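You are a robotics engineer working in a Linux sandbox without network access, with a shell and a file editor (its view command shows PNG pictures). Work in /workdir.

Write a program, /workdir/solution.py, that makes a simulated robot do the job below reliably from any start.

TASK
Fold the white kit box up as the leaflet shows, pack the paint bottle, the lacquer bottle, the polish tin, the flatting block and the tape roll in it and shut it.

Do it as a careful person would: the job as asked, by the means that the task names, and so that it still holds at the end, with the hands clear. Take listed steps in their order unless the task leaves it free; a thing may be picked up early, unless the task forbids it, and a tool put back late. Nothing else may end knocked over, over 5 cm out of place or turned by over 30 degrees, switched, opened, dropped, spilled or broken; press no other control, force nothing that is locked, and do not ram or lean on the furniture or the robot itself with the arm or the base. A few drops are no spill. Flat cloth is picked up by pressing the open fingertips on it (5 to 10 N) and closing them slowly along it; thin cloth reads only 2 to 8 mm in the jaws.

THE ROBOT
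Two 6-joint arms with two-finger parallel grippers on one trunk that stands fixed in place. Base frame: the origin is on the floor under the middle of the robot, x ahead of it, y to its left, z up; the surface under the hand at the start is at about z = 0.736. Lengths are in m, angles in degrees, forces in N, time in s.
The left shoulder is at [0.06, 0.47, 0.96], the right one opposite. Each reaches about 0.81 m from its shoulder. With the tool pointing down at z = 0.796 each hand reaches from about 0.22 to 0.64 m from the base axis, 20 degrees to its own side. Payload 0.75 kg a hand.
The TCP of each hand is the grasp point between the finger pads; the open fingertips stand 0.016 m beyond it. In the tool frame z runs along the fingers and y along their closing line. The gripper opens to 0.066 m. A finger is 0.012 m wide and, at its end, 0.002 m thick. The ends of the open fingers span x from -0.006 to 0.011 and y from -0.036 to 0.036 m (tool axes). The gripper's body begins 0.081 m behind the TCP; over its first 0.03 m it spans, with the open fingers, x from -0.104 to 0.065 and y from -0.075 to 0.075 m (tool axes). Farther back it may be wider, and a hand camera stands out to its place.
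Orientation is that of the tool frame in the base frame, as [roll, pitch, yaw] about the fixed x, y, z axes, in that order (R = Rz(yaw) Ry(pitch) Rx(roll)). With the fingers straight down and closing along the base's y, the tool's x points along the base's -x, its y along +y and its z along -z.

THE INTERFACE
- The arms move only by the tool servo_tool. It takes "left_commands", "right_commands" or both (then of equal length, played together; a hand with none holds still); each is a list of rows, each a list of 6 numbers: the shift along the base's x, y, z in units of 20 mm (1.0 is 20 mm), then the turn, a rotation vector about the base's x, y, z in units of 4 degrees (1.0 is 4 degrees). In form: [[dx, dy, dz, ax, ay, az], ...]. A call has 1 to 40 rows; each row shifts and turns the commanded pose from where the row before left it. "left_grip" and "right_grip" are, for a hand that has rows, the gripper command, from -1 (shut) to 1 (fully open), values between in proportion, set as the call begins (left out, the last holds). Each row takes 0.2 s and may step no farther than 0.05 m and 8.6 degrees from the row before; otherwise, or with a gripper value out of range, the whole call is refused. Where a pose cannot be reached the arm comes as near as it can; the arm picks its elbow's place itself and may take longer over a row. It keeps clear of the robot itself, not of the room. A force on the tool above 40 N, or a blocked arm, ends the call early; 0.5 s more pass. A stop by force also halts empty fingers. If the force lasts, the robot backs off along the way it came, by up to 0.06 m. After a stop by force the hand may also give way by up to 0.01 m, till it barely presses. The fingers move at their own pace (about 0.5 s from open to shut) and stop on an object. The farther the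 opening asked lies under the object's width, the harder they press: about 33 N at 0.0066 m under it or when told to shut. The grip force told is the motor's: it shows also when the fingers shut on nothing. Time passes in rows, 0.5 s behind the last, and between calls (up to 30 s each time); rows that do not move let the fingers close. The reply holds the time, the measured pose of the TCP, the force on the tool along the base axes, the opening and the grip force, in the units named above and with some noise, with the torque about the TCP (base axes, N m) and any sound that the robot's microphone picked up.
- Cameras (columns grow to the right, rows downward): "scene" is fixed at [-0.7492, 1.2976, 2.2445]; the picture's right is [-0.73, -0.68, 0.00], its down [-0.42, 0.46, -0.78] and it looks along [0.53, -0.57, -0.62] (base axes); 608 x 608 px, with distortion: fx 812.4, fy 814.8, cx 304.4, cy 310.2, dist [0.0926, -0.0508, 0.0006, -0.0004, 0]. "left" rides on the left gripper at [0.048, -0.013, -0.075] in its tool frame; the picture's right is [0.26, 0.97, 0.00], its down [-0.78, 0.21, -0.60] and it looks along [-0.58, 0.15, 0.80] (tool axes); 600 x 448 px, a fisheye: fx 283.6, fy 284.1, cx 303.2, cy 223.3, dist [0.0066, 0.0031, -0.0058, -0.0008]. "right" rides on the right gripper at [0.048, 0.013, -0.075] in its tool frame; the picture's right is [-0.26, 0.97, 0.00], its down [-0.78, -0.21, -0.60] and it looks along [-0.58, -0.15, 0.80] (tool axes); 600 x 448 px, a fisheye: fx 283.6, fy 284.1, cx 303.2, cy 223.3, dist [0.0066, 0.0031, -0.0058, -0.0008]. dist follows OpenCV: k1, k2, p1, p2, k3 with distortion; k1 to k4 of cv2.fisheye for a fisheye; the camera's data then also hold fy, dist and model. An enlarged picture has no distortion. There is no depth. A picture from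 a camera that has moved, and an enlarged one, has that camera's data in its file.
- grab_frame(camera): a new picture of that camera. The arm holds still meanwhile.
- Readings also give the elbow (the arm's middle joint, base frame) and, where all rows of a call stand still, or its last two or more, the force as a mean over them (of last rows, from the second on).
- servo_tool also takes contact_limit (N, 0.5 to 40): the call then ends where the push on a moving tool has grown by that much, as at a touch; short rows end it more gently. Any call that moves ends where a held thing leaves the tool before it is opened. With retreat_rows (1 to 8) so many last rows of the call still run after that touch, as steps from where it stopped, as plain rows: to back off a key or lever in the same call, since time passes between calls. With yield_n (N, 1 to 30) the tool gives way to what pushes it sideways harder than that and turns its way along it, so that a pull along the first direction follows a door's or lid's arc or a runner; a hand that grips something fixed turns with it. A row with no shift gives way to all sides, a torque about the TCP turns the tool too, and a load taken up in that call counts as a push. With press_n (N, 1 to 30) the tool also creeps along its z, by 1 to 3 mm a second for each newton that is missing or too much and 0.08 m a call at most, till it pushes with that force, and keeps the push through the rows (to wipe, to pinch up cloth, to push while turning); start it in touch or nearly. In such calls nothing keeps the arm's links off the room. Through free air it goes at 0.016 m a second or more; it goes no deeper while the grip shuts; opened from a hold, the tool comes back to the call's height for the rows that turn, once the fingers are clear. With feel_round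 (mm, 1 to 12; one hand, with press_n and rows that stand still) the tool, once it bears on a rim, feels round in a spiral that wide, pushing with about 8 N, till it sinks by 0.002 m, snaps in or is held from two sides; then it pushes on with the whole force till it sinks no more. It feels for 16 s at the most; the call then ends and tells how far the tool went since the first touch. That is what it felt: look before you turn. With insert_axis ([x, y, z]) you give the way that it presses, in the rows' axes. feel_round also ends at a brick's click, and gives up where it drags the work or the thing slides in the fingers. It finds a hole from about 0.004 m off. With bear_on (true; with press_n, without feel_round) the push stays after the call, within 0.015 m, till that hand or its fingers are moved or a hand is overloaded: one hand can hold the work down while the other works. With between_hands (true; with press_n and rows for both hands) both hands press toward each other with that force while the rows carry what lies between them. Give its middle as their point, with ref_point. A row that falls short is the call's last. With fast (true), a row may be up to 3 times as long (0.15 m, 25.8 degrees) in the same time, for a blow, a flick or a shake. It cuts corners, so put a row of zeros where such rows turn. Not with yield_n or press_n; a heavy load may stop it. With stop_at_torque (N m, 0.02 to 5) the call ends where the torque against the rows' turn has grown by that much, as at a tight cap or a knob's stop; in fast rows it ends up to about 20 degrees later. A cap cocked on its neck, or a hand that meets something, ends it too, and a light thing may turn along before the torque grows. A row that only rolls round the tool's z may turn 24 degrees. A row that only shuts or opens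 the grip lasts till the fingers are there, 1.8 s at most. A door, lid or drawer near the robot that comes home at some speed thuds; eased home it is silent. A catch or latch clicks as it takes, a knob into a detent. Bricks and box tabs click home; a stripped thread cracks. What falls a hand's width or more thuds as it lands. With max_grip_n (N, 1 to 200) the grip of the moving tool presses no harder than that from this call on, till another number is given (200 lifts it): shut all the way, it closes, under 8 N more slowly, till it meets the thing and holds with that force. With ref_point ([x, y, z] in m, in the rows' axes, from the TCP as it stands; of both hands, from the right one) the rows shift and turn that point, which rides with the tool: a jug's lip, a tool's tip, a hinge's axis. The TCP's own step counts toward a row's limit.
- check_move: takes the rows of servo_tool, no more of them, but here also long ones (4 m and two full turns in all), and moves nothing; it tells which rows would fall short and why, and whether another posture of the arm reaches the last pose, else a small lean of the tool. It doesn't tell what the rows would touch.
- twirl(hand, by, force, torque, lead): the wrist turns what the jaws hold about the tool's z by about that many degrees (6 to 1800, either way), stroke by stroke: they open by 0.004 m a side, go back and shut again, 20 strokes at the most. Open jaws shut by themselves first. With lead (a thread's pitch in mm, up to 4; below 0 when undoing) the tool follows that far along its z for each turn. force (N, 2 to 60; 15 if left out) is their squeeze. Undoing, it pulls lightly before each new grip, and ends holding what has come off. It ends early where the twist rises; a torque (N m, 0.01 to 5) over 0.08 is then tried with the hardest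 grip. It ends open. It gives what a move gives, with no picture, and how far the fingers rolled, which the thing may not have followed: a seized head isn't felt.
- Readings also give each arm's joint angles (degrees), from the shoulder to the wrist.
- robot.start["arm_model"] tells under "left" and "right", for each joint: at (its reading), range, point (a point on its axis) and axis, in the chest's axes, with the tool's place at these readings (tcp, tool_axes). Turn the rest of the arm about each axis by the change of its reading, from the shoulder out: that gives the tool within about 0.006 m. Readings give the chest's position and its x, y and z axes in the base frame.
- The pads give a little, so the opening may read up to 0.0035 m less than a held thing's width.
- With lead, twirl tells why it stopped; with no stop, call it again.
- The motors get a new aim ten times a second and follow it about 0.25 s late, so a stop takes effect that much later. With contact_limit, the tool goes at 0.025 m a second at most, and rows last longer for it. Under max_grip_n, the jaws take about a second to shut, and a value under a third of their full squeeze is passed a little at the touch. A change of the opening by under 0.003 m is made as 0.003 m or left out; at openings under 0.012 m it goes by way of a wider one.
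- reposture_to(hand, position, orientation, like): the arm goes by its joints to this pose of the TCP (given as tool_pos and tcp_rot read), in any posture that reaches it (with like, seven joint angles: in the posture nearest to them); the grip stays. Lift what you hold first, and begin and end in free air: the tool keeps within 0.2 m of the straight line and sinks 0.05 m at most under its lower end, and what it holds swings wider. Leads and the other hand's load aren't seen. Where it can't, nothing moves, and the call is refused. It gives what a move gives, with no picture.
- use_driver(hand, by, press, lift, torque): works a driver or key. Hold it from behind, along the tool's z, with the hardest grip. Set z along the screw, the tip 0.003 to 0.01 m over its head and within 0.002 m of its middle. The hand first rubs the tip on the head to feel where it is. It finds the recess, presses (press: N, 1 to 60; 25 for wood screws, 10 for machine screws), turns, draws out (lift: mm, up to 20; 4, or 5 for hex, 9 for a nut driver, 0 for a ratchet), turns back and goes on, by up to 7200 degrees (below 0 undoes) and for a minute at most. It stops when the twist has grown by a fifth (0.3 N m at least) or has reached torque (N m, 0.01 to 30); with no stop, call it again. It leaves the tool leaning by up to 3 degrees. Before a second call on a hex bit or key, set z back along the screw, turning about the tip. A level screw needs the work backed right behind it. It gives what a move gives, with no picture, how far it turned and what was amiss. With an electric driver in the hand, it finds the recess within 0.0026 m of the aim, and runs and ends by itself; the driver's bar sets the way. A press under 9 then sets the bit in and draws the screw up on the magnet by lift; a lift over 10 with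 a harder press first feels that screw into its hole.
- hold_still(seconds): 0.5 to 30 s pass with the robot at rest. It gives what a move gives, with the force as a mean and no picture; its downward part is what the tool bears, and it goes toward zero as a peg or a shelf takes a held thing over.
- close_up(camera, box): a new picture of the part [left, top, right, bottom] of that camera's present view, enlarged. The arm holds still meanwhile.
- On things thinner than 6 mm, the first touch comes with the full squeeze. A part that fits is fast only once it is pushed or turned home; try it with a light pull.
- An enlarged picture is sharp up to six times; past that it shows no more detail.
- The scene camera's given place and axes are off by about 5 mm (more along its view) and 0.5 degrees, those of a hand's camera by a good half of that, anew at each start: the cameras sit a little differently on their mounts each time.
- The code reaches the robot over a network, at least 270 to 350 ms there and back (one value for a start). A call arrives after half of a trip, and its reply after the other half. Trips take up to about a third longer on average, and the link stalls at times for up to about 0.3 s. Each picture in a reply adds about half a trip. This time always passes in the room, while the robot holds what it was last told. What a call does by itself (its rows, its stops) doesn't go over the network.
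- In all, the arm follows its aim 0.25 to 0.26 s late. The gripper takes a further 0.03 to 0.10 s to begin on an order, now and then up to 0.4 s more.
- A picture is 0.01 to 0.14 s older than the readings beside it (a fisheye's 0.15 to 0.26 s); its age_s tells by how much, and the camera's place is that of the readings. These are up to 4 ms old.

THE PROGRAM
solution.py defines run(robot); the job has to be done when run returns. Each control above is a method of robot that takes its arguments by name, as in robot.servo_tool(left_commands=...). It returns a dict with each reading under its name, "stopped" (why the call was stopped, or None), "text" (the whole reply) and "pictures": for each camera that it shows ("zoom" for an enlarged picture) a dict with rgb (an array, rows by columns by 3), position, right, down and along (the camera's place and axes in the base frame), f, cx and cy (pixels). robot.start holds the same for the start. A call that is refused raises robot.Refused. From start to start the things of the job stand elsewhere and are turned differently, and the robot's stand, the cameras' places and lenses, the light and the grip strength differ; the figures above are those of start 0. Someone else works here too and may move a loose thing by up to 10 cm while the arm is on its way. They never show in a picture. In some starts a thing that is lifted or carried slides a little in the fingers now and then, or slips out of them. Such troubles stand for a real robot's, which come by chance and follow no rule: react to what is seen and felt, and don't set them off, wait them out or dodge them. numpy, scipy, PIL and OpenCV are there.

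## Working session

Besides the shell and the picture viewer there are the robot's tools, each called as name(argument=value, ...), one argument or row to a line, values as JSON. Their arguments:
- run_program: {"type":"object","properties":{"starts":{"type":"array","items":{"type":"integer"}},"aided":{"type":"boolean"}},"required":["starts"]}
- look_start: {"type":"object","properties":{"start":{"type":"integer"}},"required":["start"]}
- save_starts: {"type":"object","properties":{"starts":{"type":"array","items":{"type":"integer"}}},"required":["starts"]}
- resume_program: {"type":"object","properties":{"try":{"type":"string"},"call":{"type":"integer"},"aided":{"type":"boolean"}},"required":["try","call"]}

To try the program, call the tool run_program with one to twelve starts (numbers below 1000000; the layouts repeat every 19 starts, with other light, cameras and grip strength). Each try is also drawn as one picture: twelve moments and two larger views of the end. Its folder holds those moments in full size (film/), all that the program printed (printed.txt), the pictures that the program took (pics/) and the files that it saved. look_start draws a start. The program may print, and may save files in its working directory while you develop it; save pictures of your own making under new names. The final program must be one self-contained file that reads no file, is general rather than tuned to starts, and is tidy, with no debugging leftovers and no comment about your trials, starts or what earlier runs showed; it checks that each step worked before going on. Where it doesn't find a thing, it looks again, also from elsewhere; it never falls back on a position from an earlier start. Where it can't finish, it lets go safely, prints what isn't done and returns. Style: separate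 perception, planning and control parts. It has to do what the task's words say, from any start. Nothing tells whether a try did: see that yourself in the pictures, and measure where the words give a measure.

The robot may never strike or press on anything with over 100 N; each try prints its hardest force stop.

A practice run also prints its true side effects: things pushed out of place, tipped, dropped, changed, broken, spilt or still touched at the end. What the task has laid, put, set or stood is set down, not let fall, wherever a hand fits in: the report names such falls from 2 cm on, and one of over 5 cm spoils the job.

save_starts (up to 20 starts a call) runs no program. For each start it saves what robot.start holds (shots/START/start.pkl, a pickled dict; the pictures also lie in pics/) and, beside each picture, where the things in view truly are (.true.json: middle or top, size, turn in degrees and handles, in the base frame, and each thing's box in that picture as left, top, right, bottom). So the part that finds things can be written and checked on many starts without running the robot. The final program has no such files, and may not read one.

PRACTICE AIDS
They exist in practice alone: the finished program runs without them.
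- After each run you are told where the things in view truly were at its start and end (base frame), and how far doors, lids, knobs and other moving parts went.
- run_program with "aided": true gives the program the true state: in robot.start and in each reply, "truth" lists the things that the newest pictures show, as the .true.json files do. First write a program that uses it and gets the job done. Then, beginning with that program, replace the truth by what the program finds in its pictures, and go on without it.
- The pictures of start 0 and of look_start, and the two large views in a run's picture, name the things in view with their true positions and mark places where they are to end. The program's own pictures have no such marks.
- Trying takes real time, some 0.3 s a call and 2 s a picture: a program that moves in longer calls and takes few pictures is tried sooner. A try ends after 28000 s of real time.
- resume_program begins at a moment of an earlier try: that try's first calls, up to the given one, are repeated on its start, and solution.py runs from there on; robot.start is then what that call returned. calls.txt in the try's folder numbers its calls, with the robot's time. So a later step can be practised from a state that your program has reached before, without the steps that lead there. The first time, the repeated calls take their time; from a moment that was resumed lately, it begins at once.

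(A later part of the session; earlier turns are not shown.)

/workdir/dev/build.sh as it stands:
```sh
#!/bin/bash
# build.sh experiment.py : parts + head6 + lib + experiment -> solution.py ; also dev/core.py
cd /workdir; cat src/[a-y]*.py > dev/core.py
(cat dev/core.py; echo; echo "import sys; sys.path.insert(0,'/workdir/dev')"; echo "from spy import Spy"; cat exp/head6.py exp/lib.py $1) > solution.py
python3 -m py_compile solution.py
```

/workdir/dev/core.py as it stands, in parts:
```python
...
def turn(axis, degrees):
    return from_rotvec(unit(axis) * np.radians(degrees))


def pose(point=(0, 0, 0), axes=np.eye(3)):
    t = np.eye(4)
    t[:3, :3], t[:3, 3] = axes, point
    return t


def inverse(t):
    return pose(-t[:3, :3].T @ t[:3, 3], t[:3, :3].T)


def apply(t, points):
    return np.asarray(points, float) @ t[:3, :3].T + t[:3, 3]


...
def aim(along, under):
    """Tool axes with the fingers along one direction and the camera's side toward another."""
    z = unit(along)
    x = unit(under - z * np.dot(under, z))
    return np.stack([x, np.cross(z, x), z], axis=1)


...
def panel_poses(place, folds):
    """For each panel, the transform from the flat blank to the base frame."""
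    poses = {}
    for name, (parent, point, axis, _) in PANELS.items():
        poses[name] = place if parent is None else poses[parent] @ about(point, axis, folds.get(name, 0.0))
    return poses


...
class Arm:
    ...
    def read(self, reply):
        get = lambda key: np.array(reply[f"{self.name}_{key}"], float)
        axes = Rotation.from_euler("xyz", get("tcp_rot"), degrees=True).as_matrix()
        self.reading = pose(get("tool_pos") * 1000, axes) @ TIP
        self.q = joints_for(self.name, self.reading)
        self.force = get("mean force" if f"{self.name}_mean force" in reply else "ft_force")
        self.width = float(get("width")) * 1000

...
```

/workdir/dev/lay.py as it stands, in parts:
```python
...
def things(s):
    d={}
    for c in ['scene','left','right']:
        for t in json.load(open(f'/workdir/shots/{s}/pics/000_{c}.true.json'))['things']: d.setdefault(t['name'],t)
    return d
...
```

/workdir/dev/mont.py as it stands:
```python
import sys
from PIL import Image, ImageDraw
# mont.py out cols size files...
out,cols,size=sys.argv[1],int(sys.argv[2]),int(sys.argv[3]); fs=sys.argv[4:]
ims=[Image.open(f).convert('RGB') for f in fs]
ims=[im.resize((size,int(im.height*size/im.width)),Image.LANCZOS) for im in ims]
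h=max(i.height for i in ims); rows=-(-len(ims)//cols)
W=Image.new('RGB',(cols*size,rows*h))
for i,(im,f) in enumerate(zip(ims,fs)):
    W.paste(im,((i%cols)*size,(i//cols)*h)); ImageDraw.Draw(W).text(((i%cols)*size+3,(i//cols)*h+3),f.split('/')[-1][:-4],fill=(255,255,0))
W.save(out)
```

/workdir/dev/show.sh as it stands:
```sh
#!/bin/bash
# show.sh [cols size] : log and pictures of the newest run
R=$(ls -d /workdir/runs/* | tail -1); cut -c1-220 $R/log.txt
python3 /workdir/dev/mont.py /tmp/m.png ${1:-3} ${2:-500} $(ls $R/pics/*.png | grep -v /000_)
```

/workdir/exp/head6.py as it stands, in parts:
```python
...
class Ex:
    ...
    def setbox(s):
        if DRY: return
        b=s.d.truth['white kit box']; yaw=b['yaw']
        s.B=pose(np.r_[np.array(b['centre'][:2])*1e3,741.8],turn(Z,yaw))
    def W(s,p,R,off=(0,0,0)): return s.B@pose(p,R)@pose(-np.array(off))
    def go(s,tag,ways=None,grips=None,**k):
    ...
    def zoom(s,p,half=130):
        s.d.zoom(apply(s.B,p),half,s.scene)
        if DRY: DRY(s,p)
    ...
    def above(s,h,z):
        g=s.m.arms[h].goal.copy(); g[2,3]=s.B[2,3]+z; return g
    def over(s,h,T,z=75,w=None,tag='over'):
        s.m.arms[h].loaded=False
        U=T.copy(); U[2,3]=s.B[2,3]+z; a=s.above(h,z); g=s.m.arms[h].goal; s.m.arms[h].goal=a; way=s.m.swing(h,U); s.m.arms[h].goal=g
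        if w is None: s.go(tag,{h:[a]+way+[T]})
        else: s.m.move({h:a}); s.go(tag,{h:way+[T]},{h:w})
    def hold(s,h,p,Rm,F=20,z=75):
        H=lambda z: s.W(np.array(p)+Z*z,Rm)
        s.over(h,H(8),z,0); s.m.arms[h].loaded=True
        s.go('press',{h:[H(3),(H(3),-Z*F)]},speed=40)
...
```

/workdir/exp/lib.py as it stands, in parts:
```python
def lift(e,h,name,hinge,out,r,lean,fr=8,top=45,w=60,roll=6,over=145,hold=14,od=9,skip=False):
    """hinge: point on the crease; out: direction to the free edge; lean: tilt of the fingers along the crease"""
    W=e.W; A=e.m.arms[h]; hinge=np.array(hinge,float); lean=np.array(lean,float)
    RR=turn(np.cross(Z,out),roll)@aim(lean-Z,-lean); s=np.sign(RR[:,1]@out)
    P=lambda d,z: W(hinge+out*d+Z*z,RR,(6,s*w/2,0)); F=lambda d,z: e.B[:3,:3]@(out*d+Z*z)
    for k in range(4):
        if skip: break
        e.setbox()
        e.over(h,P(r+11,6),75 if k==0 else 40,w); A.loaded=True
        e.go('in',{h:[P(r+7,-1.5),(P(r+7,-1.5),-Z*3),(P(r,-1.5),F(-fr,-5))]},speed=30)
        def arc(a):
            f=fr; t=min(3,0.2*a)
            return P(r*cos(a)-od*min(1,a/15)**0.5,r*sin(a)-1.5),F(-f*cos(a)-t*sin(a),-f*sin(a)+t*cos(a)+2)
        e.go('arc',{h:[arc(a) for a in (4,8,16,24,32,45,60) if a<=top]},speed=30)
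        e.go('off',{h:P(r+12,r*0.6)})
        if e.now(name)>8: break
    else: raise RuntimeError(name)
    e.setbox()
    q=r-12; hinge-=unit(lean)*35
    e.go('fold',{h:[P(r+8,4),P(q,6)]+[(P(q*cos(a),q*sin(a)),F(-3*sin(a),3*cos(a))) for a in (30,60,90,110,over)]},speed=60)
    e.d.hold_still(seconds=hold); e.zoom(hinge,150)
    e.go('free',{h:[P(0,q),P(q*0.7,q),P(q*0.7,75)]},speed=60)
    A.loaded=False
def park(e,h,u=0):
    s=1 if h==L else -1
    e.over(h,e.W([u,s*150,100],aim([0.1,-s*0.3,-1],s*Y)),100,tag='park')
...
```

resume_program(
  try="038_start6",
  call=123,
  aided=true,
)

```text
start 6: the program ran to its end; ended at 373 s after 17 calls; force stops 1, the hardest at 40 N; side effects: kit box front is still touched; kit box inner is still touched; picture: runs/040_start6/film.png
truly, at the start (base frame, m): white kit box middle [0.39, -0.05, 0.742], turned 0.0 degrees; paint bottle middle [0.35, -0.336, 0.751], turned -85.0 degrees; white kit box inside top [0.39, -0.049, 0.743], turned 0.0 degrees; lacquer bottle middle [0.384, -0.455, 0.751], turned -91.0 degrees; polish tin middle [0.49, -0.34, 0.75], turned 131.0 degrees; flatting block middle [0.283, 0.336, 0.75], turned -37.0 degrees; tape roll middle [0.444, 0.369, 0.749], turned 100.0 degrees; white kit box back wall middle [0.39, 0.062, 0.742], turned to -0.0 degrees (shut 90.0, open 0.0); white kit box left back ear middle [0.268, 0.062, 0.742], turned to 0.0 degrees (shut 90.0, open 0.0); white kit box lid middle [0.39, 0.169, 0.742], turned to 0.0 degrees (shut 90.0, open 0.0); white kit box left lid wing middle [0.279, 0.172, 0.742], turned to 0.0 degrees (shut 90.0, open 0.0); white kit box left side middle [0.268, -0.05, 0.742], turned to 0.0 degrees (shut 90.0, open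 0.0); white kit box right back ear middle [0.512, 0.061, 0.742], turned to 0.0 degrees (shut 90.0, open 0.0); white kit box right lid wing middle [0.502, 0.172, 0.742], turned to 0.0 degrees (shut 90.0, open 0.0); white kit box left front ear middle [0.268, -0.163, 0.742], turned to -0.0 degrees (shut 90.0, open 0.0); white kit box right side middle [0.512, -0.05, 0.742], turned to 0.0 degrees (shut 90.0, open 0.0)
truly, at the end (base frame, m): white kit box middle [0.4, -0.036, 0.742], turned 1.0 degrees; paint bottle middle [0.35, -0.336, 0.751], turned -85.0 degrees; white kit box inside top [0.4, -0.034, 0.743], turned 1.0 degrees; lacquer bottle middle [0.384, -0.455, 0.751], turned -91.0 degrees; polish tin middle [0.49, -0.34, 0.75], turned 131.0 degrees; flatting block middle [0.283, 0.336, 0.75], turned -37.0 degrees; white kit box right front ear middle [0.47, -0.118, 0.768], turned to 89.7 degrees (shut 90.0, open 0.0); white kit box left front ear middle [0.334, -0.121, 0.768], turned to 89.7 degrees (shut 90.0, open 0.0); white kit box wall top middle [0.402, -0.119, 0.793], turned to 82.0 degrees (shut 90.0, open 0.0); white kit box inner wall middle [0.402, -0.116, 0.769], turned to 98.5 degrees (shut 90.0, open 0.0); white kit box front wall middle [0.402, -0.122, 0.768], turned to 90.1 degrees (shut 90.0, open 0.0); white kit box left side middle [0.303, -0.038, 0.768], turned to 88.9 degrees (shut 90.0, open 0.0); white kit box right side middle [0.497, -0.033, 0.768], turned to 88.9 degrees (shut 90.0, open 0.0); white kit box left back ear middle [0.33, 0.047, 0.768], turned to 87.5 degrees (shut 90.0, open 0.0); white kit box right back ear middle [0.466, 0.05, 0.768], turned to 88.3 degrees (shut 90.0, open 0.0); white kit box back wall middle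 [0.397, 0.076, 0.742], turned to -0.0 degrees (shut 90.0, open 0.0)
truly, parts that move: white kit box back wall turns from 90 (shut) to 0 (open) degrees: -0 at the start, -0 to -0 on the way, -0 at the end; white kit box left back ear turns from 90 (shut) to 0 (open) degrees: 0 at the start, 0 to 87.6 on the way, 87.5 at the end; white kit box lid turns from 90 (shut) to 0 (open) degrees: 0 at the start, 0 to 0 on the way, 0 at the end; white kit box left lid wing turns from 90 (shut) to 0 (open) degrees: 0 at the start, 0 to 0 on the way, 0 at the end; white kit box left side turns from 90 (shut) to 0 (open) degrees: 0 at the start, 0 to 88.9 on the way, 88.9 at the end; white kit box right back ear turns from 90 (shut) to 0 (open) degrees: 0 at the start, 0 to 88.6 on the way, 88.3 at the end; white kit box right lid wing turns from 90 (shut) to 0 (open) degrees: 0 at the start, 0 to 0 on the way, 0 at the end; white kit box left front ear turns from 90 (shut) to 0 (open) degrees: -0 at the start, -0 to 90 on the way, 89.7 at the end
```

```bash
cd /workdir && dev/show.sh 4 450
```

```text
125 open r [ 48 -82 24] e[3 1 7] F[ 1 1 -1] w22 | fw=90.5 iw=90.5 lbe=87.6 lfe=90.0 ls=88.7 rbe=88.6 rfe=90.0 rs=88.7 wt=76.4 box [400, -35, 742] 2 0
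126 shut r [ 48 -82 24] e[3 1 7] F[3 2 0] w13 | fw=90.5 iw=97.2 lbe=87.5 lfe=90.0 ls=88.6 rbe=88.4 rfe=90.0 rs=88.6 wt=72.8 box [401, -37, 742] 1 0
127 open r [ 48 -83 24] e[3 0 7] F[-2 -2 0] w22 | fw=90.4 iw=97.1 lbe=87.5 lfe=89.9 ls=88.5 rbe=88.4 rfe=90.0 rs=88.5 wt=72.9 box [401, -37, 742] 1 0
128 shut r [ 48 -83 24] e[3 0 7] F[3 1 0] w12 | fw=90.5 iw=101.5 lbe=87.5 lfe=90.0 ls=88.5 rbe=88.4 rfe=90.0 rs=88.4 wt=70.7 box [401, -37, 742] 1 0
129 open r [ 47 -83 24] e[2 0 7] F[5 4 1] w34 | fw=90.4 iw=101.4 lbe=87.5 lfe=89.9 ls=88.4 rbe=88.4 rfe=89.9 rs=88.4 wt=70.9 box [401, -37, 742] 1 0
130 shut r [ 48 -84 24] e[ 3 -1 7] F[6 4 4] w8 | fw=90.3 iw=108.6 lbe=87.5 lfe=89.8 ls=88.4 rbe=88.3 rfe=89.8 rs=88.4 wt=71.6 box [401, -36, 742] 1 0
   # 8 None ['heard: click, click']
131 open r [ 47 -84 24] e[ 2 -1 7] F[6 5 1] w34 | fw=90.5 iw=98.9 lbe=87.5 lfe=90.0 ls=88.8 rbe=88.3 rfe=90.0 rs=88.8 wt=80.2 box [401, -36, 742] 1 0
132 shut r [ 48 -84 23] e[ 3 -1 6] F[10 8 2] w8 | fw=90.4 iw=99.6 lbe=87.5 lfe=89.9 ls=88.9 rbe=88.3 rfe=89.9 rs=88.9 wt=80.9 box [400, -36, 742] 1 0
133 open r [ 47 -83 24] e[2 0 7] F[4 3 0] w46 | fw=90.4 iw=98.2 lbe=87.5 lfe=90.0 ls=88.9 rbe=88.3 rfe=90.0 rs=88.9 wt=80.9 box [400, -36, 742] 1 0
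134 shut r [ 48 -84 24] e[ 3 -1 7] F[3 2 0] w8 | fw=90.3 iw=98.8 lbe=87.5 lfe=89.8 ls=88.9 rbe=88.3 rfe=89.8 rs=88.9 wt=81.7 box [400, -36, 742] 1 0
137 w r [ 48 -84 24] e[ 3 -1 7] F[5 4 0] w8 | fw=90.2 iw=98.7 lbe=87.5 lfe=89.8 ls=88.9 rbe=88.3 rfe=89.8 rs=88.9 wt=81.7 box [400, -36, 742] 1 0
138 press l [-56 -79 52] e[-1 2 -1] F[ 4 -9 27] w0 | fw=90.3 iw=98.7 lbe=87.5 lfe=89.8 ls=88.9 rbe=88.3 rfe=89.8 rs=88.9 wt=81.8 box [400, -36, 742] 1 0
   # 16 stopped in row 4 (left hand): the force on the tool passed its limit at 40 N (the readings are from after the stop); the commanded pose is now the measured one ['stopped in row 4 (left hand): the force on the too
139 press STOP l [-54 -79 54] e[0 0 0] F[ 10 -19 31] w0 | fw=90.1 iw=98.5 lbe=87.5 lfe=89.7 ls=88.9 rbe=88.3 rfe=89.7 rs=88.9 wt=82.0 box [400, -36, 742] 1 0
```

```bash
cd /workdir
cat dev/lay.py; python3 dev/lay.py
```

```text
import sys,json,pickle; sys.path.insert(0,'/workdir/dev')
from core import *
def things(s):
    d={}
    for c in ['scene','left','right']:
        for t in json.load(open(f'/workdir/shots/{s}/pics/000_{c}.true.json'))['things']: d.setdefault(t['name'],t)
    return d
if __name__=='__main__':
    out=[]
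    for s in range(19):
        d=things(s); b=d['white kit box']; v=View(pickle.load(open(f'/workdir/shots/{s}/start.pkl','rb'))['pictures']['scene'])
        k=3.3; ys,xs=np.meshgrid(720-np.arange(440)*k,800-np.arange(210)*k)
        im=v.sample(v.project(np.stack([xs,ys,xs*0+b['centre'][2]*1e3],-1))).astype(np.uint8)[...,::-1].copy()
        px=lambda p: np.c_[(720-p[:,1])/k,(800-p[:,0])/k].astype(np.int32)
        for n,P in PANELS.items(): cv2.polylines(im,[px(P[3]+(410,-40))],True,(0,0,255),1)
        for n,t in d.items():
            if 'kit' not in n: cv2.circle(im,tuple(px(np.array([t['centre']])*1e3)[0].tolist()),10,(0,255,0),1)
        cv2.putText(im,'%d: %d %d %d'%(s,b['centre'][0]*1e3,b['centre'][1]*1e3,b['yaw']),(2,205),0,0.5,(0,255,255),1); out.append(im)
    out.append(im*0); cv2.imwrite('/tmp/m.png',np.vstack([np.hstack(out[i:i+4]) for i in range(0,20,4)]))
```

View /tmp/m.png

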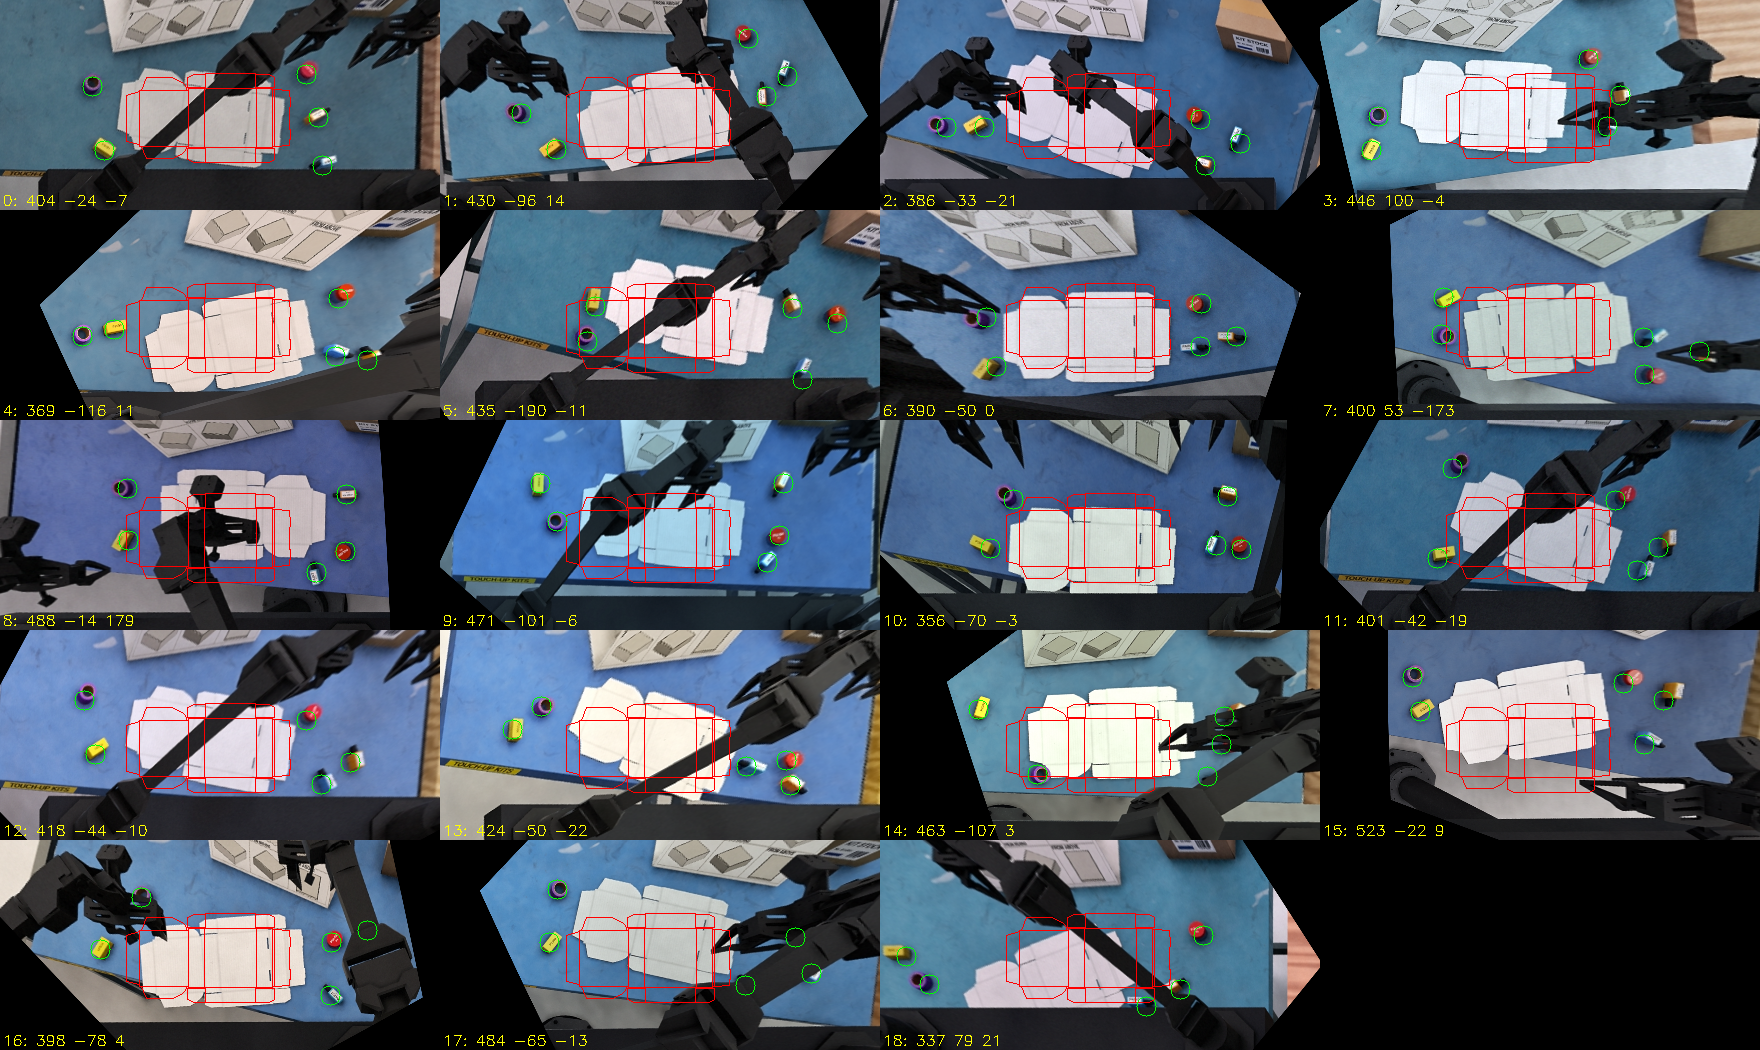

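```bash
cd /workdir && sed -i 's/od=9,skip=False):/od=9,skip=False,shift=35):/; s/hinge-=unit(lean)\*35/hinge-=unit(lean)*shift/; s/for a in (30,60,90,110,over)\]/for a in (30,60,90,110,135,over)]/' exp/lib.py && cat > exp/e15.py <<'EOF'
RESUME=(40,133)
def main(e):
    A=e.m.arms; W=e.W
    e.folds.update({'side+':90,'side-':90})
    e.go('off',{L:W([-55,-41,85],aim([0.25,-0.5,-1],Y))}); park(e,L)
    e.zoom([0,-80,20],120)
    e.go('shut',None,{R:0},rest=5); e.setbox()
    T=inverse(e.B)@A[R].tip; e.B=pose((390,-110,741.8))
    e.go('drag',{R:e.B@T},speed=50); e.go('open',None,{R:40},rest=3)
    e.go('up',{R:e.above(R,80)}); e.setbox()
    e.hold(R,[-20,190,0],aim([0.15,0.7,-1],-Y),z=80); e.zoom([0,200,0],170)
    lift(e,L,'right lid wing',[92,245,0],X,42.5,-Y*0.2,over=165,shift=0,hold=8); e.folds['wing+']=90
    park(e,L,0) if 0 else None
    e.over(L,W([0,300,90],aim([0,-0.3,-1],Y)),90); e.setbox()
    e.hold(R,[20,190,0],aim([0.15,0.7,-1],-Y),z=30)
    lift(e,L,'left lid wing',[-92,245,0],-X,42.5,-Y*0.2,over=165,shift=0,hold=8); e.folds['wing-']=90
    e.zoom([0,200,0],170)
    lift(e,L,'lid flap',[0,300.4,0],Y,41.6,X*0.15,over=165,shift=0,hold=12); e.folds['flap']=90
    e.zoom([0,200,0],170)
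EOF
dev/build.sh exp/e15.py; python3 dev/dry.py p; python3 - <<'EOF'
import sys; sys.path.insert(0,'/workdir/dev')
from lay import things
print(sorted({n for s in range(19) for n in things(s)}))
EOF
```

```text
!! over {'l mount/r mount': 0, 'l body/r mount': 1, 'l rail/r mount': 0, 'l mount/r body': 12, 'l f-/r mount': 3, 'r cam/back ear-': 1}
!! press {'r cam/back ear-': 0, 'l f-/r mount': 2}
!! press {'l f-/r mount': 2, 'l rail/r mount': 0, 'l body/r mount': 15}
!! over {'l f-/r mount': 1, 'l rail/r mount': 2}
!! fold {'l mount/r rail': 17}
!! over {'r cam/back ear-': 5}
!! arc {'l f+/r mount': 17, 'l rail/r mount': 16}
!! fold {'l f+/r mount': 15, 'l rail/r mount': 9, 'l body/r mount': 6, 'l mount/r mount': 3, 'l mount/r body': 11}
!! free {'l rail/r mount': 11, 'l body/r mount': 14, 'l mount/r mount': 12, 'l f+/r mount': 12}
!! free {'l f+/r mount': 13, 'l rail/r mount': 17}
!! arc {'l rail/r mount': 11}
!! fold {'l rail/r mount': 0, 'l f-/r mount': 7, 'l rail/r rail': 15, 'l rail/r body': 17, 'l body/r mount': 16, 'l wrist/r mount': 18}
!! free {'l f-/r mount': 7, 'l rail/r mount': 0}
['flatting block', 'lacquer bottle', 'paint bottle', 'polish tin', 'tape roll', 'white kit box', 'white kit box back wall', 'white kit box front wall', 'white kit box inner wall', 'white kit box inside', 'white kit box left back ear', 'white kit box left front ear', 'white kit box left lid wing', 'white kit box left side', 'white kit box lid', 'white kit box lid flap', 'white kit box right back ear', 'white kit box right front ear', 'white kit box right lid wing', 'white kit box right side', 'white kit box wall top']
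```

View /tmp/d.png

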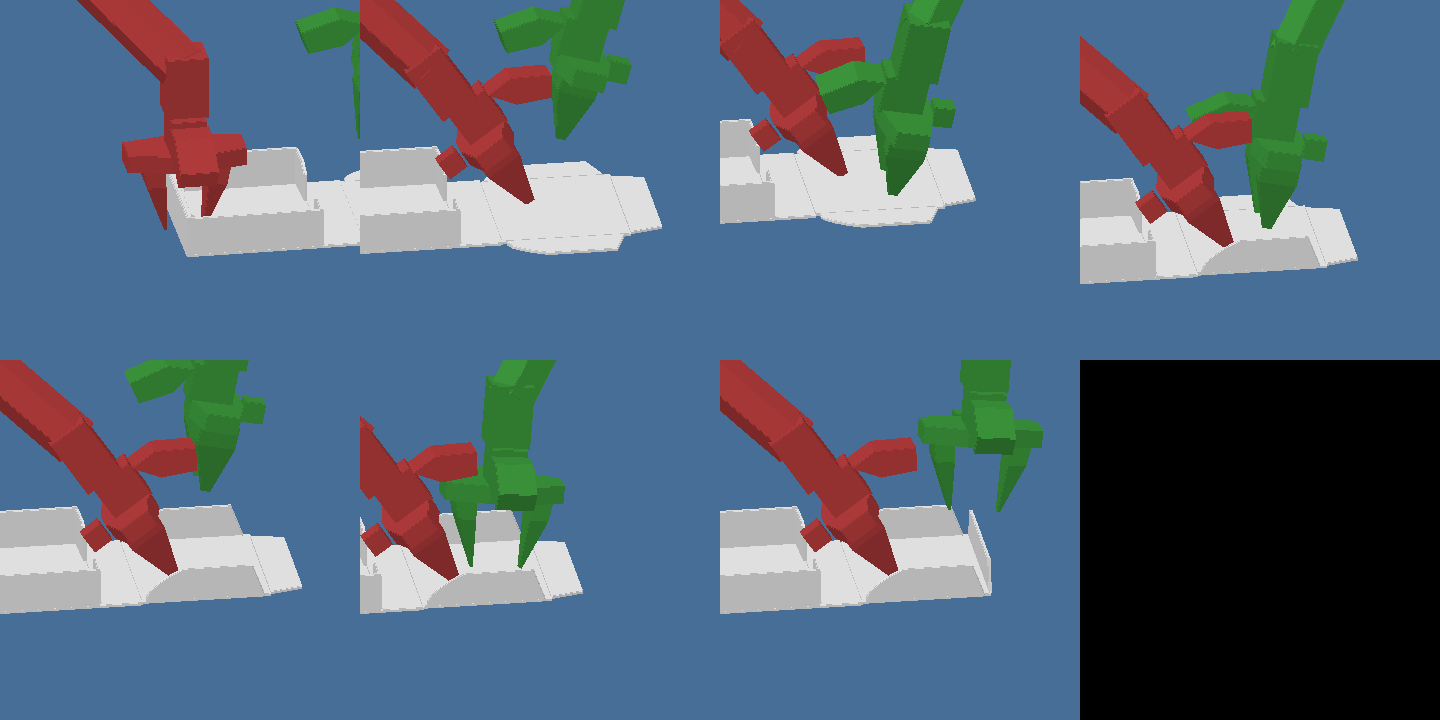

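```bash
cd /workdir && python3 - <<'EOF'
s=open('exp/lib.py').read()
s=s.replace("skip=False,shift=35):","skip=False,shift=35,under=None):")
s=s.replace("aim(lean-Z,-lean); s=","aim(lean-Z,-lean if under is None else under); s=")
s=s.replace("RR,(6,s*w/2,0))","RR,(-6*np.sign(RR[2,0]),s*w/2,0))")
open('exp/lib.py','w').write(s)
EOF
cat > exp/e15.py <<'EOF'
RESUME=(40,133)
def main(e):
    A=e.m.arms; W=e.W
    e.folds.update({'side+':90,'side-':90})
    e.go('off',{L:W([-55,-41,85],aim([0.25,-0.5,-1],Y))}); park(e,L); e.over(L,W([100,300,90],aim([0,-0.3,-1],-Y)),100)
    e.zoom([0,-80,20],120)
    e.go('shut',None,{R:0},rest=5); e.setbox()
    T=inverse(e.B)@A[R].tip; e.B=pose((390,-120,741.8))
    e.go('drag',{R:e.B@T},speed=50); e.go('open',None,{R:40},rest=3)
    e.go('up',{R:e.above(R,80)}); e.setbox()
    RR=aim([0.15,0.7,-1],-Y)
    e.hold(R,[-20,210,0],RR,z=80); e.zoom([0,200,0],170)
    lift(e,L,'right lid wing',[92,245,0],X,42.5,-Y*0.2,over=165,shift=0,hold=8,w=50,under=-Y); e.folds['wing+']=90
    e.over(L,W([50,350,90],aim([0,-0.3,-1],-Y)),90); e.over(L,W([-100,350,90],aim([0,-0.3,-1],-Y)),90); e.setbox()
    e.hold(R,[45,210,0],RR,z=30)
    lift(e,L,'left lid wing',[-92,245,0],-X,42.5,-Y*0.2,over=165,shift=0,hold=8,w=50,under=-Y); e.folds['wing-']=90
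    e.over(L,W([-80,350,90],aim([0,-0.3,-1],-Y)),90); e.setbox()
    e.hold(R,[0,205,0],RR,z=30)
    lift(e,L,'lid flap',[10,300.4,0],Y,41.6,X*0.1,over=165,shift=-45,hold=12,w=50); e.folds['flap']=90
    e.zoom([0,200,0],170)
EOF
dev/build.sh exp/e15.py; python3 dev/dry.py p
```

```text
!! fold {'l rail/r mount': 6}
!! free {'l rail/r mount': 10}
!! fold {'l rail/r mount': 3, 'l f-/r mount': 8}
!! free {'l f-/r mount': 12, 'l rail/r mount': 4}
!! arc {'l rail/r mount': 2}
!! off {'l rail/r mount': 17}
!! fold {'l cam/r mount': 15, 'l rail/r rail': 7}
```

```bash
cd /workdir && sed -i 's/92,245,0/92,260,0/; s/,210,0\]/,203,0]/; s/\[0,205,0\]/[0,190,0]/' exp/e15.py; dev/build.sh exp/e15.py; python3 dev/dry.py p
```

```text
!! press {'r cam/back ear-': 7}
!! over {'r cam/back ear-': 10}
!! press {'r cam/back ear-': 9}
!! arc {'l rail/r mount': 16}
```

resume_program(
  try="040_start6",
  call=133,
  aided=true,
)

```text
start 6: the program ran to its end; ended at 502 s after 59 calls; force stops 0; side effects: kit box lid is still touched; picture: runs/041_start6/film.png
truly, at the start (base frame, m): white kit box middle [0.39, -0.05, 0.742], turned 0.0 degrees; paint bottle middle [0.35, -0.336, 0.751], turned -85.0 degrees; white kit box inside top [0.39, -0.049, 0.743], turned 0.0 degrees; lacquer bottle middle [0.384, -0.455, 0.751], turned -91.0 degrees; polish tin middle [0.49, -0.34, 0.75], turned 131.0 degrees; flatting block middle [0.283, 0.336, 0.75], turned -37.0 degrees; tape roll middle [0.444, 0.369, 0.749], turned 100.0 degrees; white kit box back wall middle [0.39, 0.062, 0.742], turned to -0.0 degrees (shut 90.0, open 0.0); white kit box left back ear middle [0.268, 0.062, 0.742], turned to 0.0 degrees (shut 90.0, open 0.0); white kit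 box lid middle [0.39, 0.169, 0.742], turned to 0.0 degrees (shut 90.0, open 0.0); white kit box left lid wing middle [0.279, 0.172, 0.742], turned to 0.0 degrees (shut 90.0, open 0.0); white kit box left side middle [0.268, -0.05, 0.742], turned to 0.0 degrees (shut 90.0, open 0.0); white kit box right back ear middle [0.512, 0.061, 0.742], turned to 0.0 degrees (shut 90.0, open 0.0); white kit box right lid wing middle [0.502, 0.172, 0.742], turned to 0.0 degrees (shut 90.0, open 0.0); white kit box left front ear middle [0.268, -0.163, 0.742], turned to -0.0 degrees (shut 90.0, open 0.0); white kit box right side middle [0.512, -0.05, 0.742], turned to 0.0 degrees (shut 90.0, open 0.0)
truly, at the end (base frame, m): white kit box middle [0.391, -0.127, 0.742], turned -1.0 degrees; paint bottle middle [0.35, -0.336, 0.751], turned -85.0 degrees; white kit box inside top [0.391, -0.125, 0.743], turned -1.0 degrees; lacquer bottle middle [0.384, -0.455, 0.751], turned -91.0 degrees; polish tin middle [0.49, -0.34, 0.75], turned 131.0 degrees; flatting block middle [0.283, 0.336, 0.75], turned -37.0 degrees; tape roll middle [0.444, 0.369, 0.749], turned 100.0 degrees; white kit box lid middle [0.394, 0.092, 0.742], turned to 0.0 degrees (shut 90.0, open 0.0); white kit box back wall middle [0.392, -0.015, 0.742], turned to -0.0 degrees (shut 90.0, open 0.0); white kit box right lid wing middle [0.483, 0.095, 0.762], turned to 97.9 degrees (shut 90.0, open 0.0); white kit box left lid wing middle [0.305, 0.097, 0.761], turned to 100.4 degrees (shut 90.0, open 0.0); white kit box lid flap middle [0.395, 0.17, 0.763], turned to 99.6 degrees (shut 90.0, open 0.0); white kit box right back ear middle [0.46, -0.044, 0.768], turned to 88.3 degrees (shut 90.0, open 0.0); white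 kit box left back ear middle [0.323, -0.041, 0.768], turned to 87.4 degrees (shut 90.0, open 0.0); white kit box right side middle [0.488, -0.128, 0.768], turned to 88.8 degrees (shut 90.0, open 0.0); white kit box left side middle [0.294, -0.125, 0.768], turned to 88.8 degrees (shut 90.0, open 0.0)
truly, parts that move: white kit box back wall turns from 90 (shut) to 0 (open) degrees: -0 at the start, -0.2 to 0.2 on the way, -0 at the end; white kit box left back ear turns from 90 (shut) to 0 (open) degrees: 0 at the start, 0 to 87.6 on the way, 87.4 at the end; white kit box lid turns from 90 (shut) to 0 (open) degrees: 0 at the start, 0 to 0.1 on the way, 0 at the end; white kit box left lid wing turns from 90 (shut) to 0 (open) degrees: 0 at the start, 0 to 168.1 on the way, 100.4 at the end; white kit box left side turns from 90 (shut) to 0 (open) degrees: 0 at the start, 0 to 88.9 on the way, 88.8 at the end; white kit box right back ear turns from 90 (shut) to 0 (open) degrees: 0 at the start, 0 to 88.6 on the way, 88.3 at the end; white kit box right lid wing turns from 90 (shut) to 0 (open) degrees: 0 at the start, 0 to 164.1 on the way, 97.9 at the end; white kit box left front ear turns from 90 (shut) to 0 (open) degrees: -0 at the start, -0 to 90 on the way, 89.6 at the end
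```

```bash
cd /workdir && dev/show.sh 3 500 | sed -E 's/ (lbe|rbe|lfe|rfe)=[-0-9.]+//g'
```

```text
134 off l [-55 -43 83] e[ 0 -2 -2] F[ 9 -16 -5] w0 | fw=89.5 iw=98.2 ls=88.9 rs=88.9 wt=80.9 box [400, -36, 742] 1 0
135 park l [ 0 147 101] e[ 0 -3 1] F[ 10 -10 -5] w0 | fw=89.5 iw=98.2 ls=88.9 rs=88.9 wt=80.9 box [400, -36, 742] 1 0
136 over l [100 300 89] e[ 0 0 -1] F[2 0 5] w0 | fw=89.5 iw=98.2 ls=88.9 rs=88.9 wt=80.9 box [400, -36, 742] 1 0
138 shut r [ 48 -83 24] e[3 0 7] F[ 0 -1 0] w8 | fw=90.0 iw=99.7 ls=88.9 rs=88.9 wt=80.7 box [400, -36, 742] 1 0
139 drag r [ 49 -83 24] e[1 1 0] F[12 10 -5] w8 | fw=89.6 iw=99.7 ls=88.9 rlw=0.3 rs=88.9 wt=80.7 box [391, -119, 742] 0 0
140 open r [ 49 -84 24] e[1 0 0] F[ 6 4 -7] w40 | fw=89.5 iw=99.9 ls=88.9 rlw=0.3 rs=88.9 wt=79.2 box [391, -119, 742] 0 0
141 up r [ 51 -83 80] e[3 0 0] F[ 0 -1 -8] w40 | fw=89.5 iw=99.9 ls=88.9 rlw=0.3 rs=88.9 wt=79.2 box [391, -119, 742] 0 0
143 over r [-21 203 7] e[-1 0 -1] F[ -8 -10 6] w0 | iw=99.9 ls=88.9 rlw=0.3 rs=88.9 box [391, -119, 742] 0 0
144 press r [-21 204 6] e[-1 1 3] F[ 9 15 20] w0 | iw=99.9 ls=88.9 rlw=0.3 rs=88.9 box [391, -118, 742] 0 0
147 over l [120 256 10] e[-1 1 0] F[ 2 -1 5] w50 | ls=88.9 rlw=0.3 box [391, -118, 742] 0 0
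148 in l [108 255 0] e[-2 1 -2] F[25 -9 -4] w51 | ls=88.9 rlw=0.3 rs=88.9 box [391, -118, 742] 0 0
149 arc l [ 75 251 23] e[-13 -3 -9] F[ 16 -10 -5] w50 | ls=88.9 rlw=5.0 rs=88.9 box [392, -117, 742] 1 0
150 off l [123 254 30] e[1 0 1] F[-17 8 1] w50 | ls=88.9 rlw=5.0 box [392, -117, 742] 1 0
152 over l [121 254 11] e[0 0 1] F[ 4 -3 3] w50 | ls=88.9 rlw=5.0 box [392, -117, 742] 1 0
153 in l [108 256 0] e[-2 1 -2] F[ 26 -10 -3] w51 | ls=88.9 rlw=5.0 rs=88.9 box [392, -117, 742] 1 0
154 arc l [ 88 256 34] e[-1 2 2] F[21 -6 0] w51 | ls=88.9 rlw=60.8 rs=88.9 box [392, -117, 742] 1 0
155 off l [121 254 29] e[-1 0 0] F[-16 9 4] w50 | ls=88.9 rlw=28.2 box [392, -117, 742] 1 0
156 fold l [ 39 257 12] e[1 2 0] F[5 0 8] w50 | ls=88.9 rlw=162.6 rs=88.9 box [392, -117, 742] 1 0
159 free l [ 89 254 78] e[ 1 0 -1] F[ 0 0 -7] w50 | ls=88.9 rlw=97.9 rs=88.9 box [392, -117, 742] 1 0
160 over l [ 50 350 91] e[0 0 1] F[12 -6 -4] w50 | ls=88.9 rlw=97.9 rs=88.9 box [392, -117, 742] 1 0
161 over l [-98 350 94] e[2 0 4] F[ 9 -5 -5] w50 | ls=88.9 rlw=97.9 rs=88.9 box [392, -117, 742] 1 0
163 over r [ 44 203 10] e[-1 0 2] F[-12 -14 6] w0 | ls=88.9 rlw=97.9 rs=88.9 box [391, -120, 742] 1 0
164 press r [ 44 204 6] e[-1 1 3] F[11 14 24] w0 | ls=88.9 rlw=97.9 rs=88.9 box [391, -120, 742] 1 0
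166 over l [-121 256 9] e[-1 1 -1] F[ 2 -1 5] w50 | ls=88.9 rlw=97.9 rs=88.9 box [391, -120, 742] 1 0
167 in l [-110 255 2] e[0 1 0] F[-14 5 9] w51 | ls=88.9 rlw=97.9 rs=88.9 box [391, -120, 742] 1 0
168 arc l [-78 254 36] e[10 -1 3] F[-2 0 -9] w50 | llw=1.1 ls=88.9 rlw=97.9 rs=88.9 box [394, -123, 742] 0 0
169 off l [-121 254 31] e[1 0 2] F[ 6 -9 -6] w50 | llw=1.1 ls=88.9 rlw=97.9 rs=88.9 box [394, -123, 742] 0 0
171 over l [-121 256 8] e[-1 2 -2] F[ 1 -2 5] w50 | llw=1.1 ls=88.9 rlw=97.9 rs=88.9 box [394, -123, 742] 0 0
172 in l [-109 255 2] e[1 1 0] F[-16 10 11] w51 | llw=1.1 ls=88.9 rlw=97.9 rs=88.9 box [394, -123, 742] 0 0
173 arc l [-87 254 35] e[2 0 3] F[-10 3 -4] w51 | llw=57.2 ls=88.9 rlw=97.9 rs=88.9 box [394, -124, 742] -1 0
174 off l [-121 256 30] e[1 2 1] F[ 8 -8 -7] w50 | llw=26.1 ls=88.9 rlw=97.9 rs=88.9 box [394, -124, 742] -1 0
175 fold l [-39 254 10] e[-2 0 -2] F[-8 6 7] w50 | llw=167.4 ls=88.9 rlw=97.9 rs=88.9 box [394, -124, 742] -1 0
178 free l [-89 254 80] e[0 0 1] F[ 1 0 -8] w50 | iw=99.9 llw=100.5 ls=88.9 rlw=97.9 rs=88.9 box [394, -124, 742] -1 0
179 over l [-79 351 92] e[1 1 2] F[ 8 -7 -5] w50 | iw=99.9 llw=100.5 ls=88.9 rlw=97.9 rs=88.8 box [394, -124, 742] -1 0
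181 over r [ 3 194 14] e[3 4 6] F[2 2 4] w0 | iw=99.9 llw=100.5 ls=88.9 rlw=97.9 rs=88.8 box [392, -126, 742] 0 0
182 press r [ 1 191 6] e[1 1 3] F[10 10 26] w0 | iw=99.9 llw=100.5 ls=88.9 rlw=97.9 rs=88.8 box [392, -126, 742] 0 0
184 over l [ 14 329 8] e[-2 1 -1] F[ 1 -2 4] w50 | iw=99.9 llw=100.5 ls=88.9 rlw=97.9 rs=88.8 box [392, -126, 742] 0 0
185 in l [ 15 316 0] e[-1 -1 -1] F[-12 16 9] w51 | iw=99.9 llw=100.5 ls=88.9 rlw=97.9 rs=88.8 box [392, -126, 742] 0 0
186 arc l [ 16 295 38] e[ 0 -1 7] F[-9 14 5] w51 | iw=99.9 llw=100.5 ls=88.8 lf=59.7 rlw=97.9 rs=88.8 box [391, -127, 742] -1 0
187 off l [ 17 328 28] e[ 1 -1 0] F[11 -8 -6] w50 | iw=99.9 llw=100.5 ls=88.8 lf=29.7 rlw=97.9 rs=88.8 box [391, -127, 742] -1 0
188 fold l [ 64 246 11] e[ 3 -1 0] F[-10 9 6] w50 | iw=99.9 llw=100.4 ls=88.8 lf=164.7 rlw=97.9 rs=88.8 box [391, -127, 742] -1 0
191 free l [ 63 295 78] e[ 2 -1 0] F[-1 -1 -8] w50 | llw=100.4 ls=88.8 lf=99.6 rlw=97.9 rs=88.8 box [391, -127, 742] -1 0
```

View /tmp/m.png

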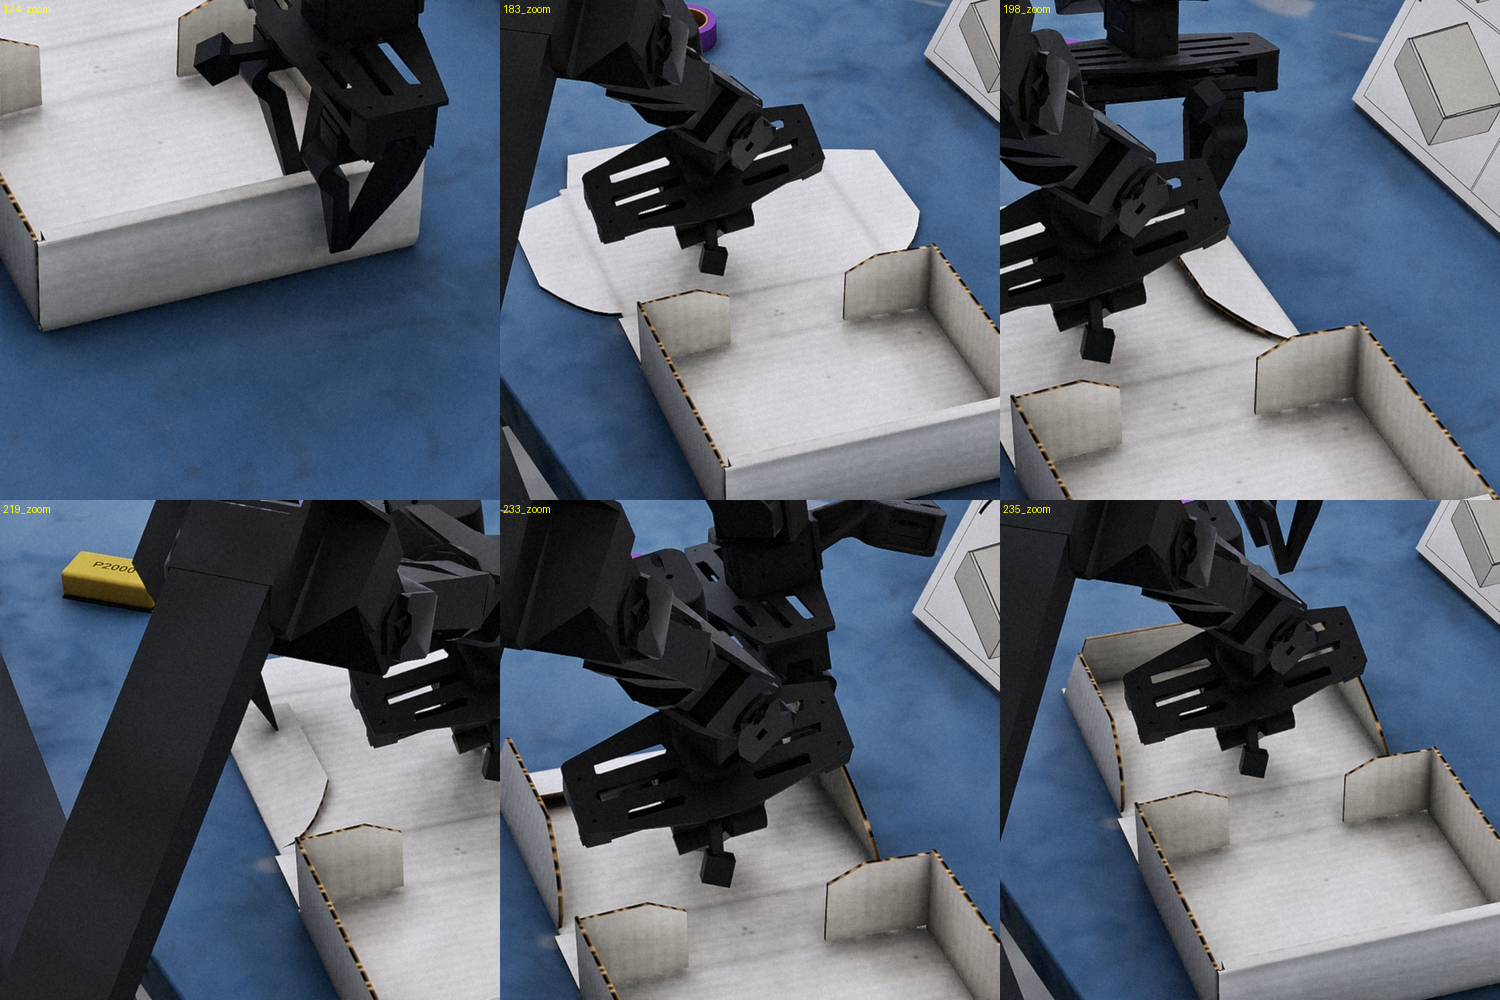

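```bash
cd /workdir && cat > exp/e16.py <<'EOF'
RESUME=(41,192)
def main(e):
    A=e.m.arms; W=e.W; e.zoom([0,200,0],170); e.setbox()
    def on(name,b,l,p): return apply(panel_poses(np.eye(4),{'back':b,'lid':l,'flap':100})[name],p)
    G=lambda a,dz=0: W(on('flap',a*.6,a*.4,[0,322,0])+Z*dz,turn(X,a+5)@aim([0.05,0,-1],-X))
    e.go('up',{R:e.above(R,80)}); e.over(R,W([0,-60,90],aim([0.1,0.6,-1],-Y)),90); e.setbox()
    e.over(L,G(0),75,30); A[L].loaded=True
    e.go('shut',None,{L:0},rest=4)
    e.B=pose((400,-30,741.8)); e.go('drag',{L:G(0)},speed=60); e.setbox()
    e.hold(R,[0,-84,50],aim([0.1,0.6,-1],-Y),10)
    e.go('lift',{L:[G(a) for a in (10,20,30)]},speed=60); e.zoom([0,150,0],200)
    e.go('open',None,{L:40},rest=4)
    T=lambda b,l,lean,r=150,d=3: W(on('lid',b,l,[0,137.4+r,-d]),aim([0.1,-lean,-1],Y))
    e.over(L,T(0,0,0.8,190,-12),140,0); A[L].loaded=True
    for b,l in ((5,3),(20,10),(45,25),(70,35)): e.go('p%d'%(b+l),{L:T(b,l,0.8)},speed=80)
    e.zoom([0,50,50],200)
    for b,l in ((88,38),(92,55),(92,68),(92,75)): e.go('p%d'%(b+l),{L:T(b,l,0.6,120)},speed=60)
    e.zoom([0,0,30],150)
    e.go('off',{R:W([0,-140,80],aim([0.1,0.6,-1],-Y))})
    for b,l in ((92,82),(92,88),(92,92)): e.go('p%d'%(b+l),{L:T(b,l,0.6,120)},speed=40)
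    e.go('press',{L:(T(92,92,0.6,120),-Z*8)},rest=3)
    e.zoom([0,0,30],150); e.d.hold_still(seconds=12)
    e.go('up',{L:e.above(L,150)},speed=40); e.zoom([0,0,30],150)
    e.d.hold_still(seconds=10); e.go('x',{L:e.above(L,151)})
EOF
dev/build.sh exp/e16.py; python3 dev/dry.py
```

```text
!! p160 {'l mount/r mount': 13}
!! p167 {'l mount/r mount': 2}
!! off {'l mount/r mount': 1}
```

```bash
cd /workdir && sed -i 's/\[0,-84,50\]/[-45,-84,50]/; s/\[0,137.4+r,-d\]/[30,137.4+r,-d]/; s/W(\[0,-140,80\]/W([-45,-140,80]/' exp/e16.py; dev/build.sh exp/e16.py; python3 dev/dry.py; sed -i 's/cut -c1-220 $R\/log.txt/cut -c1-240 $R\/log.txt | sed -E "s\/ (${DROP:-zzz})=[-0-9.]+\/\/g"/' dev/show.sh
```

```text
(no output)
```

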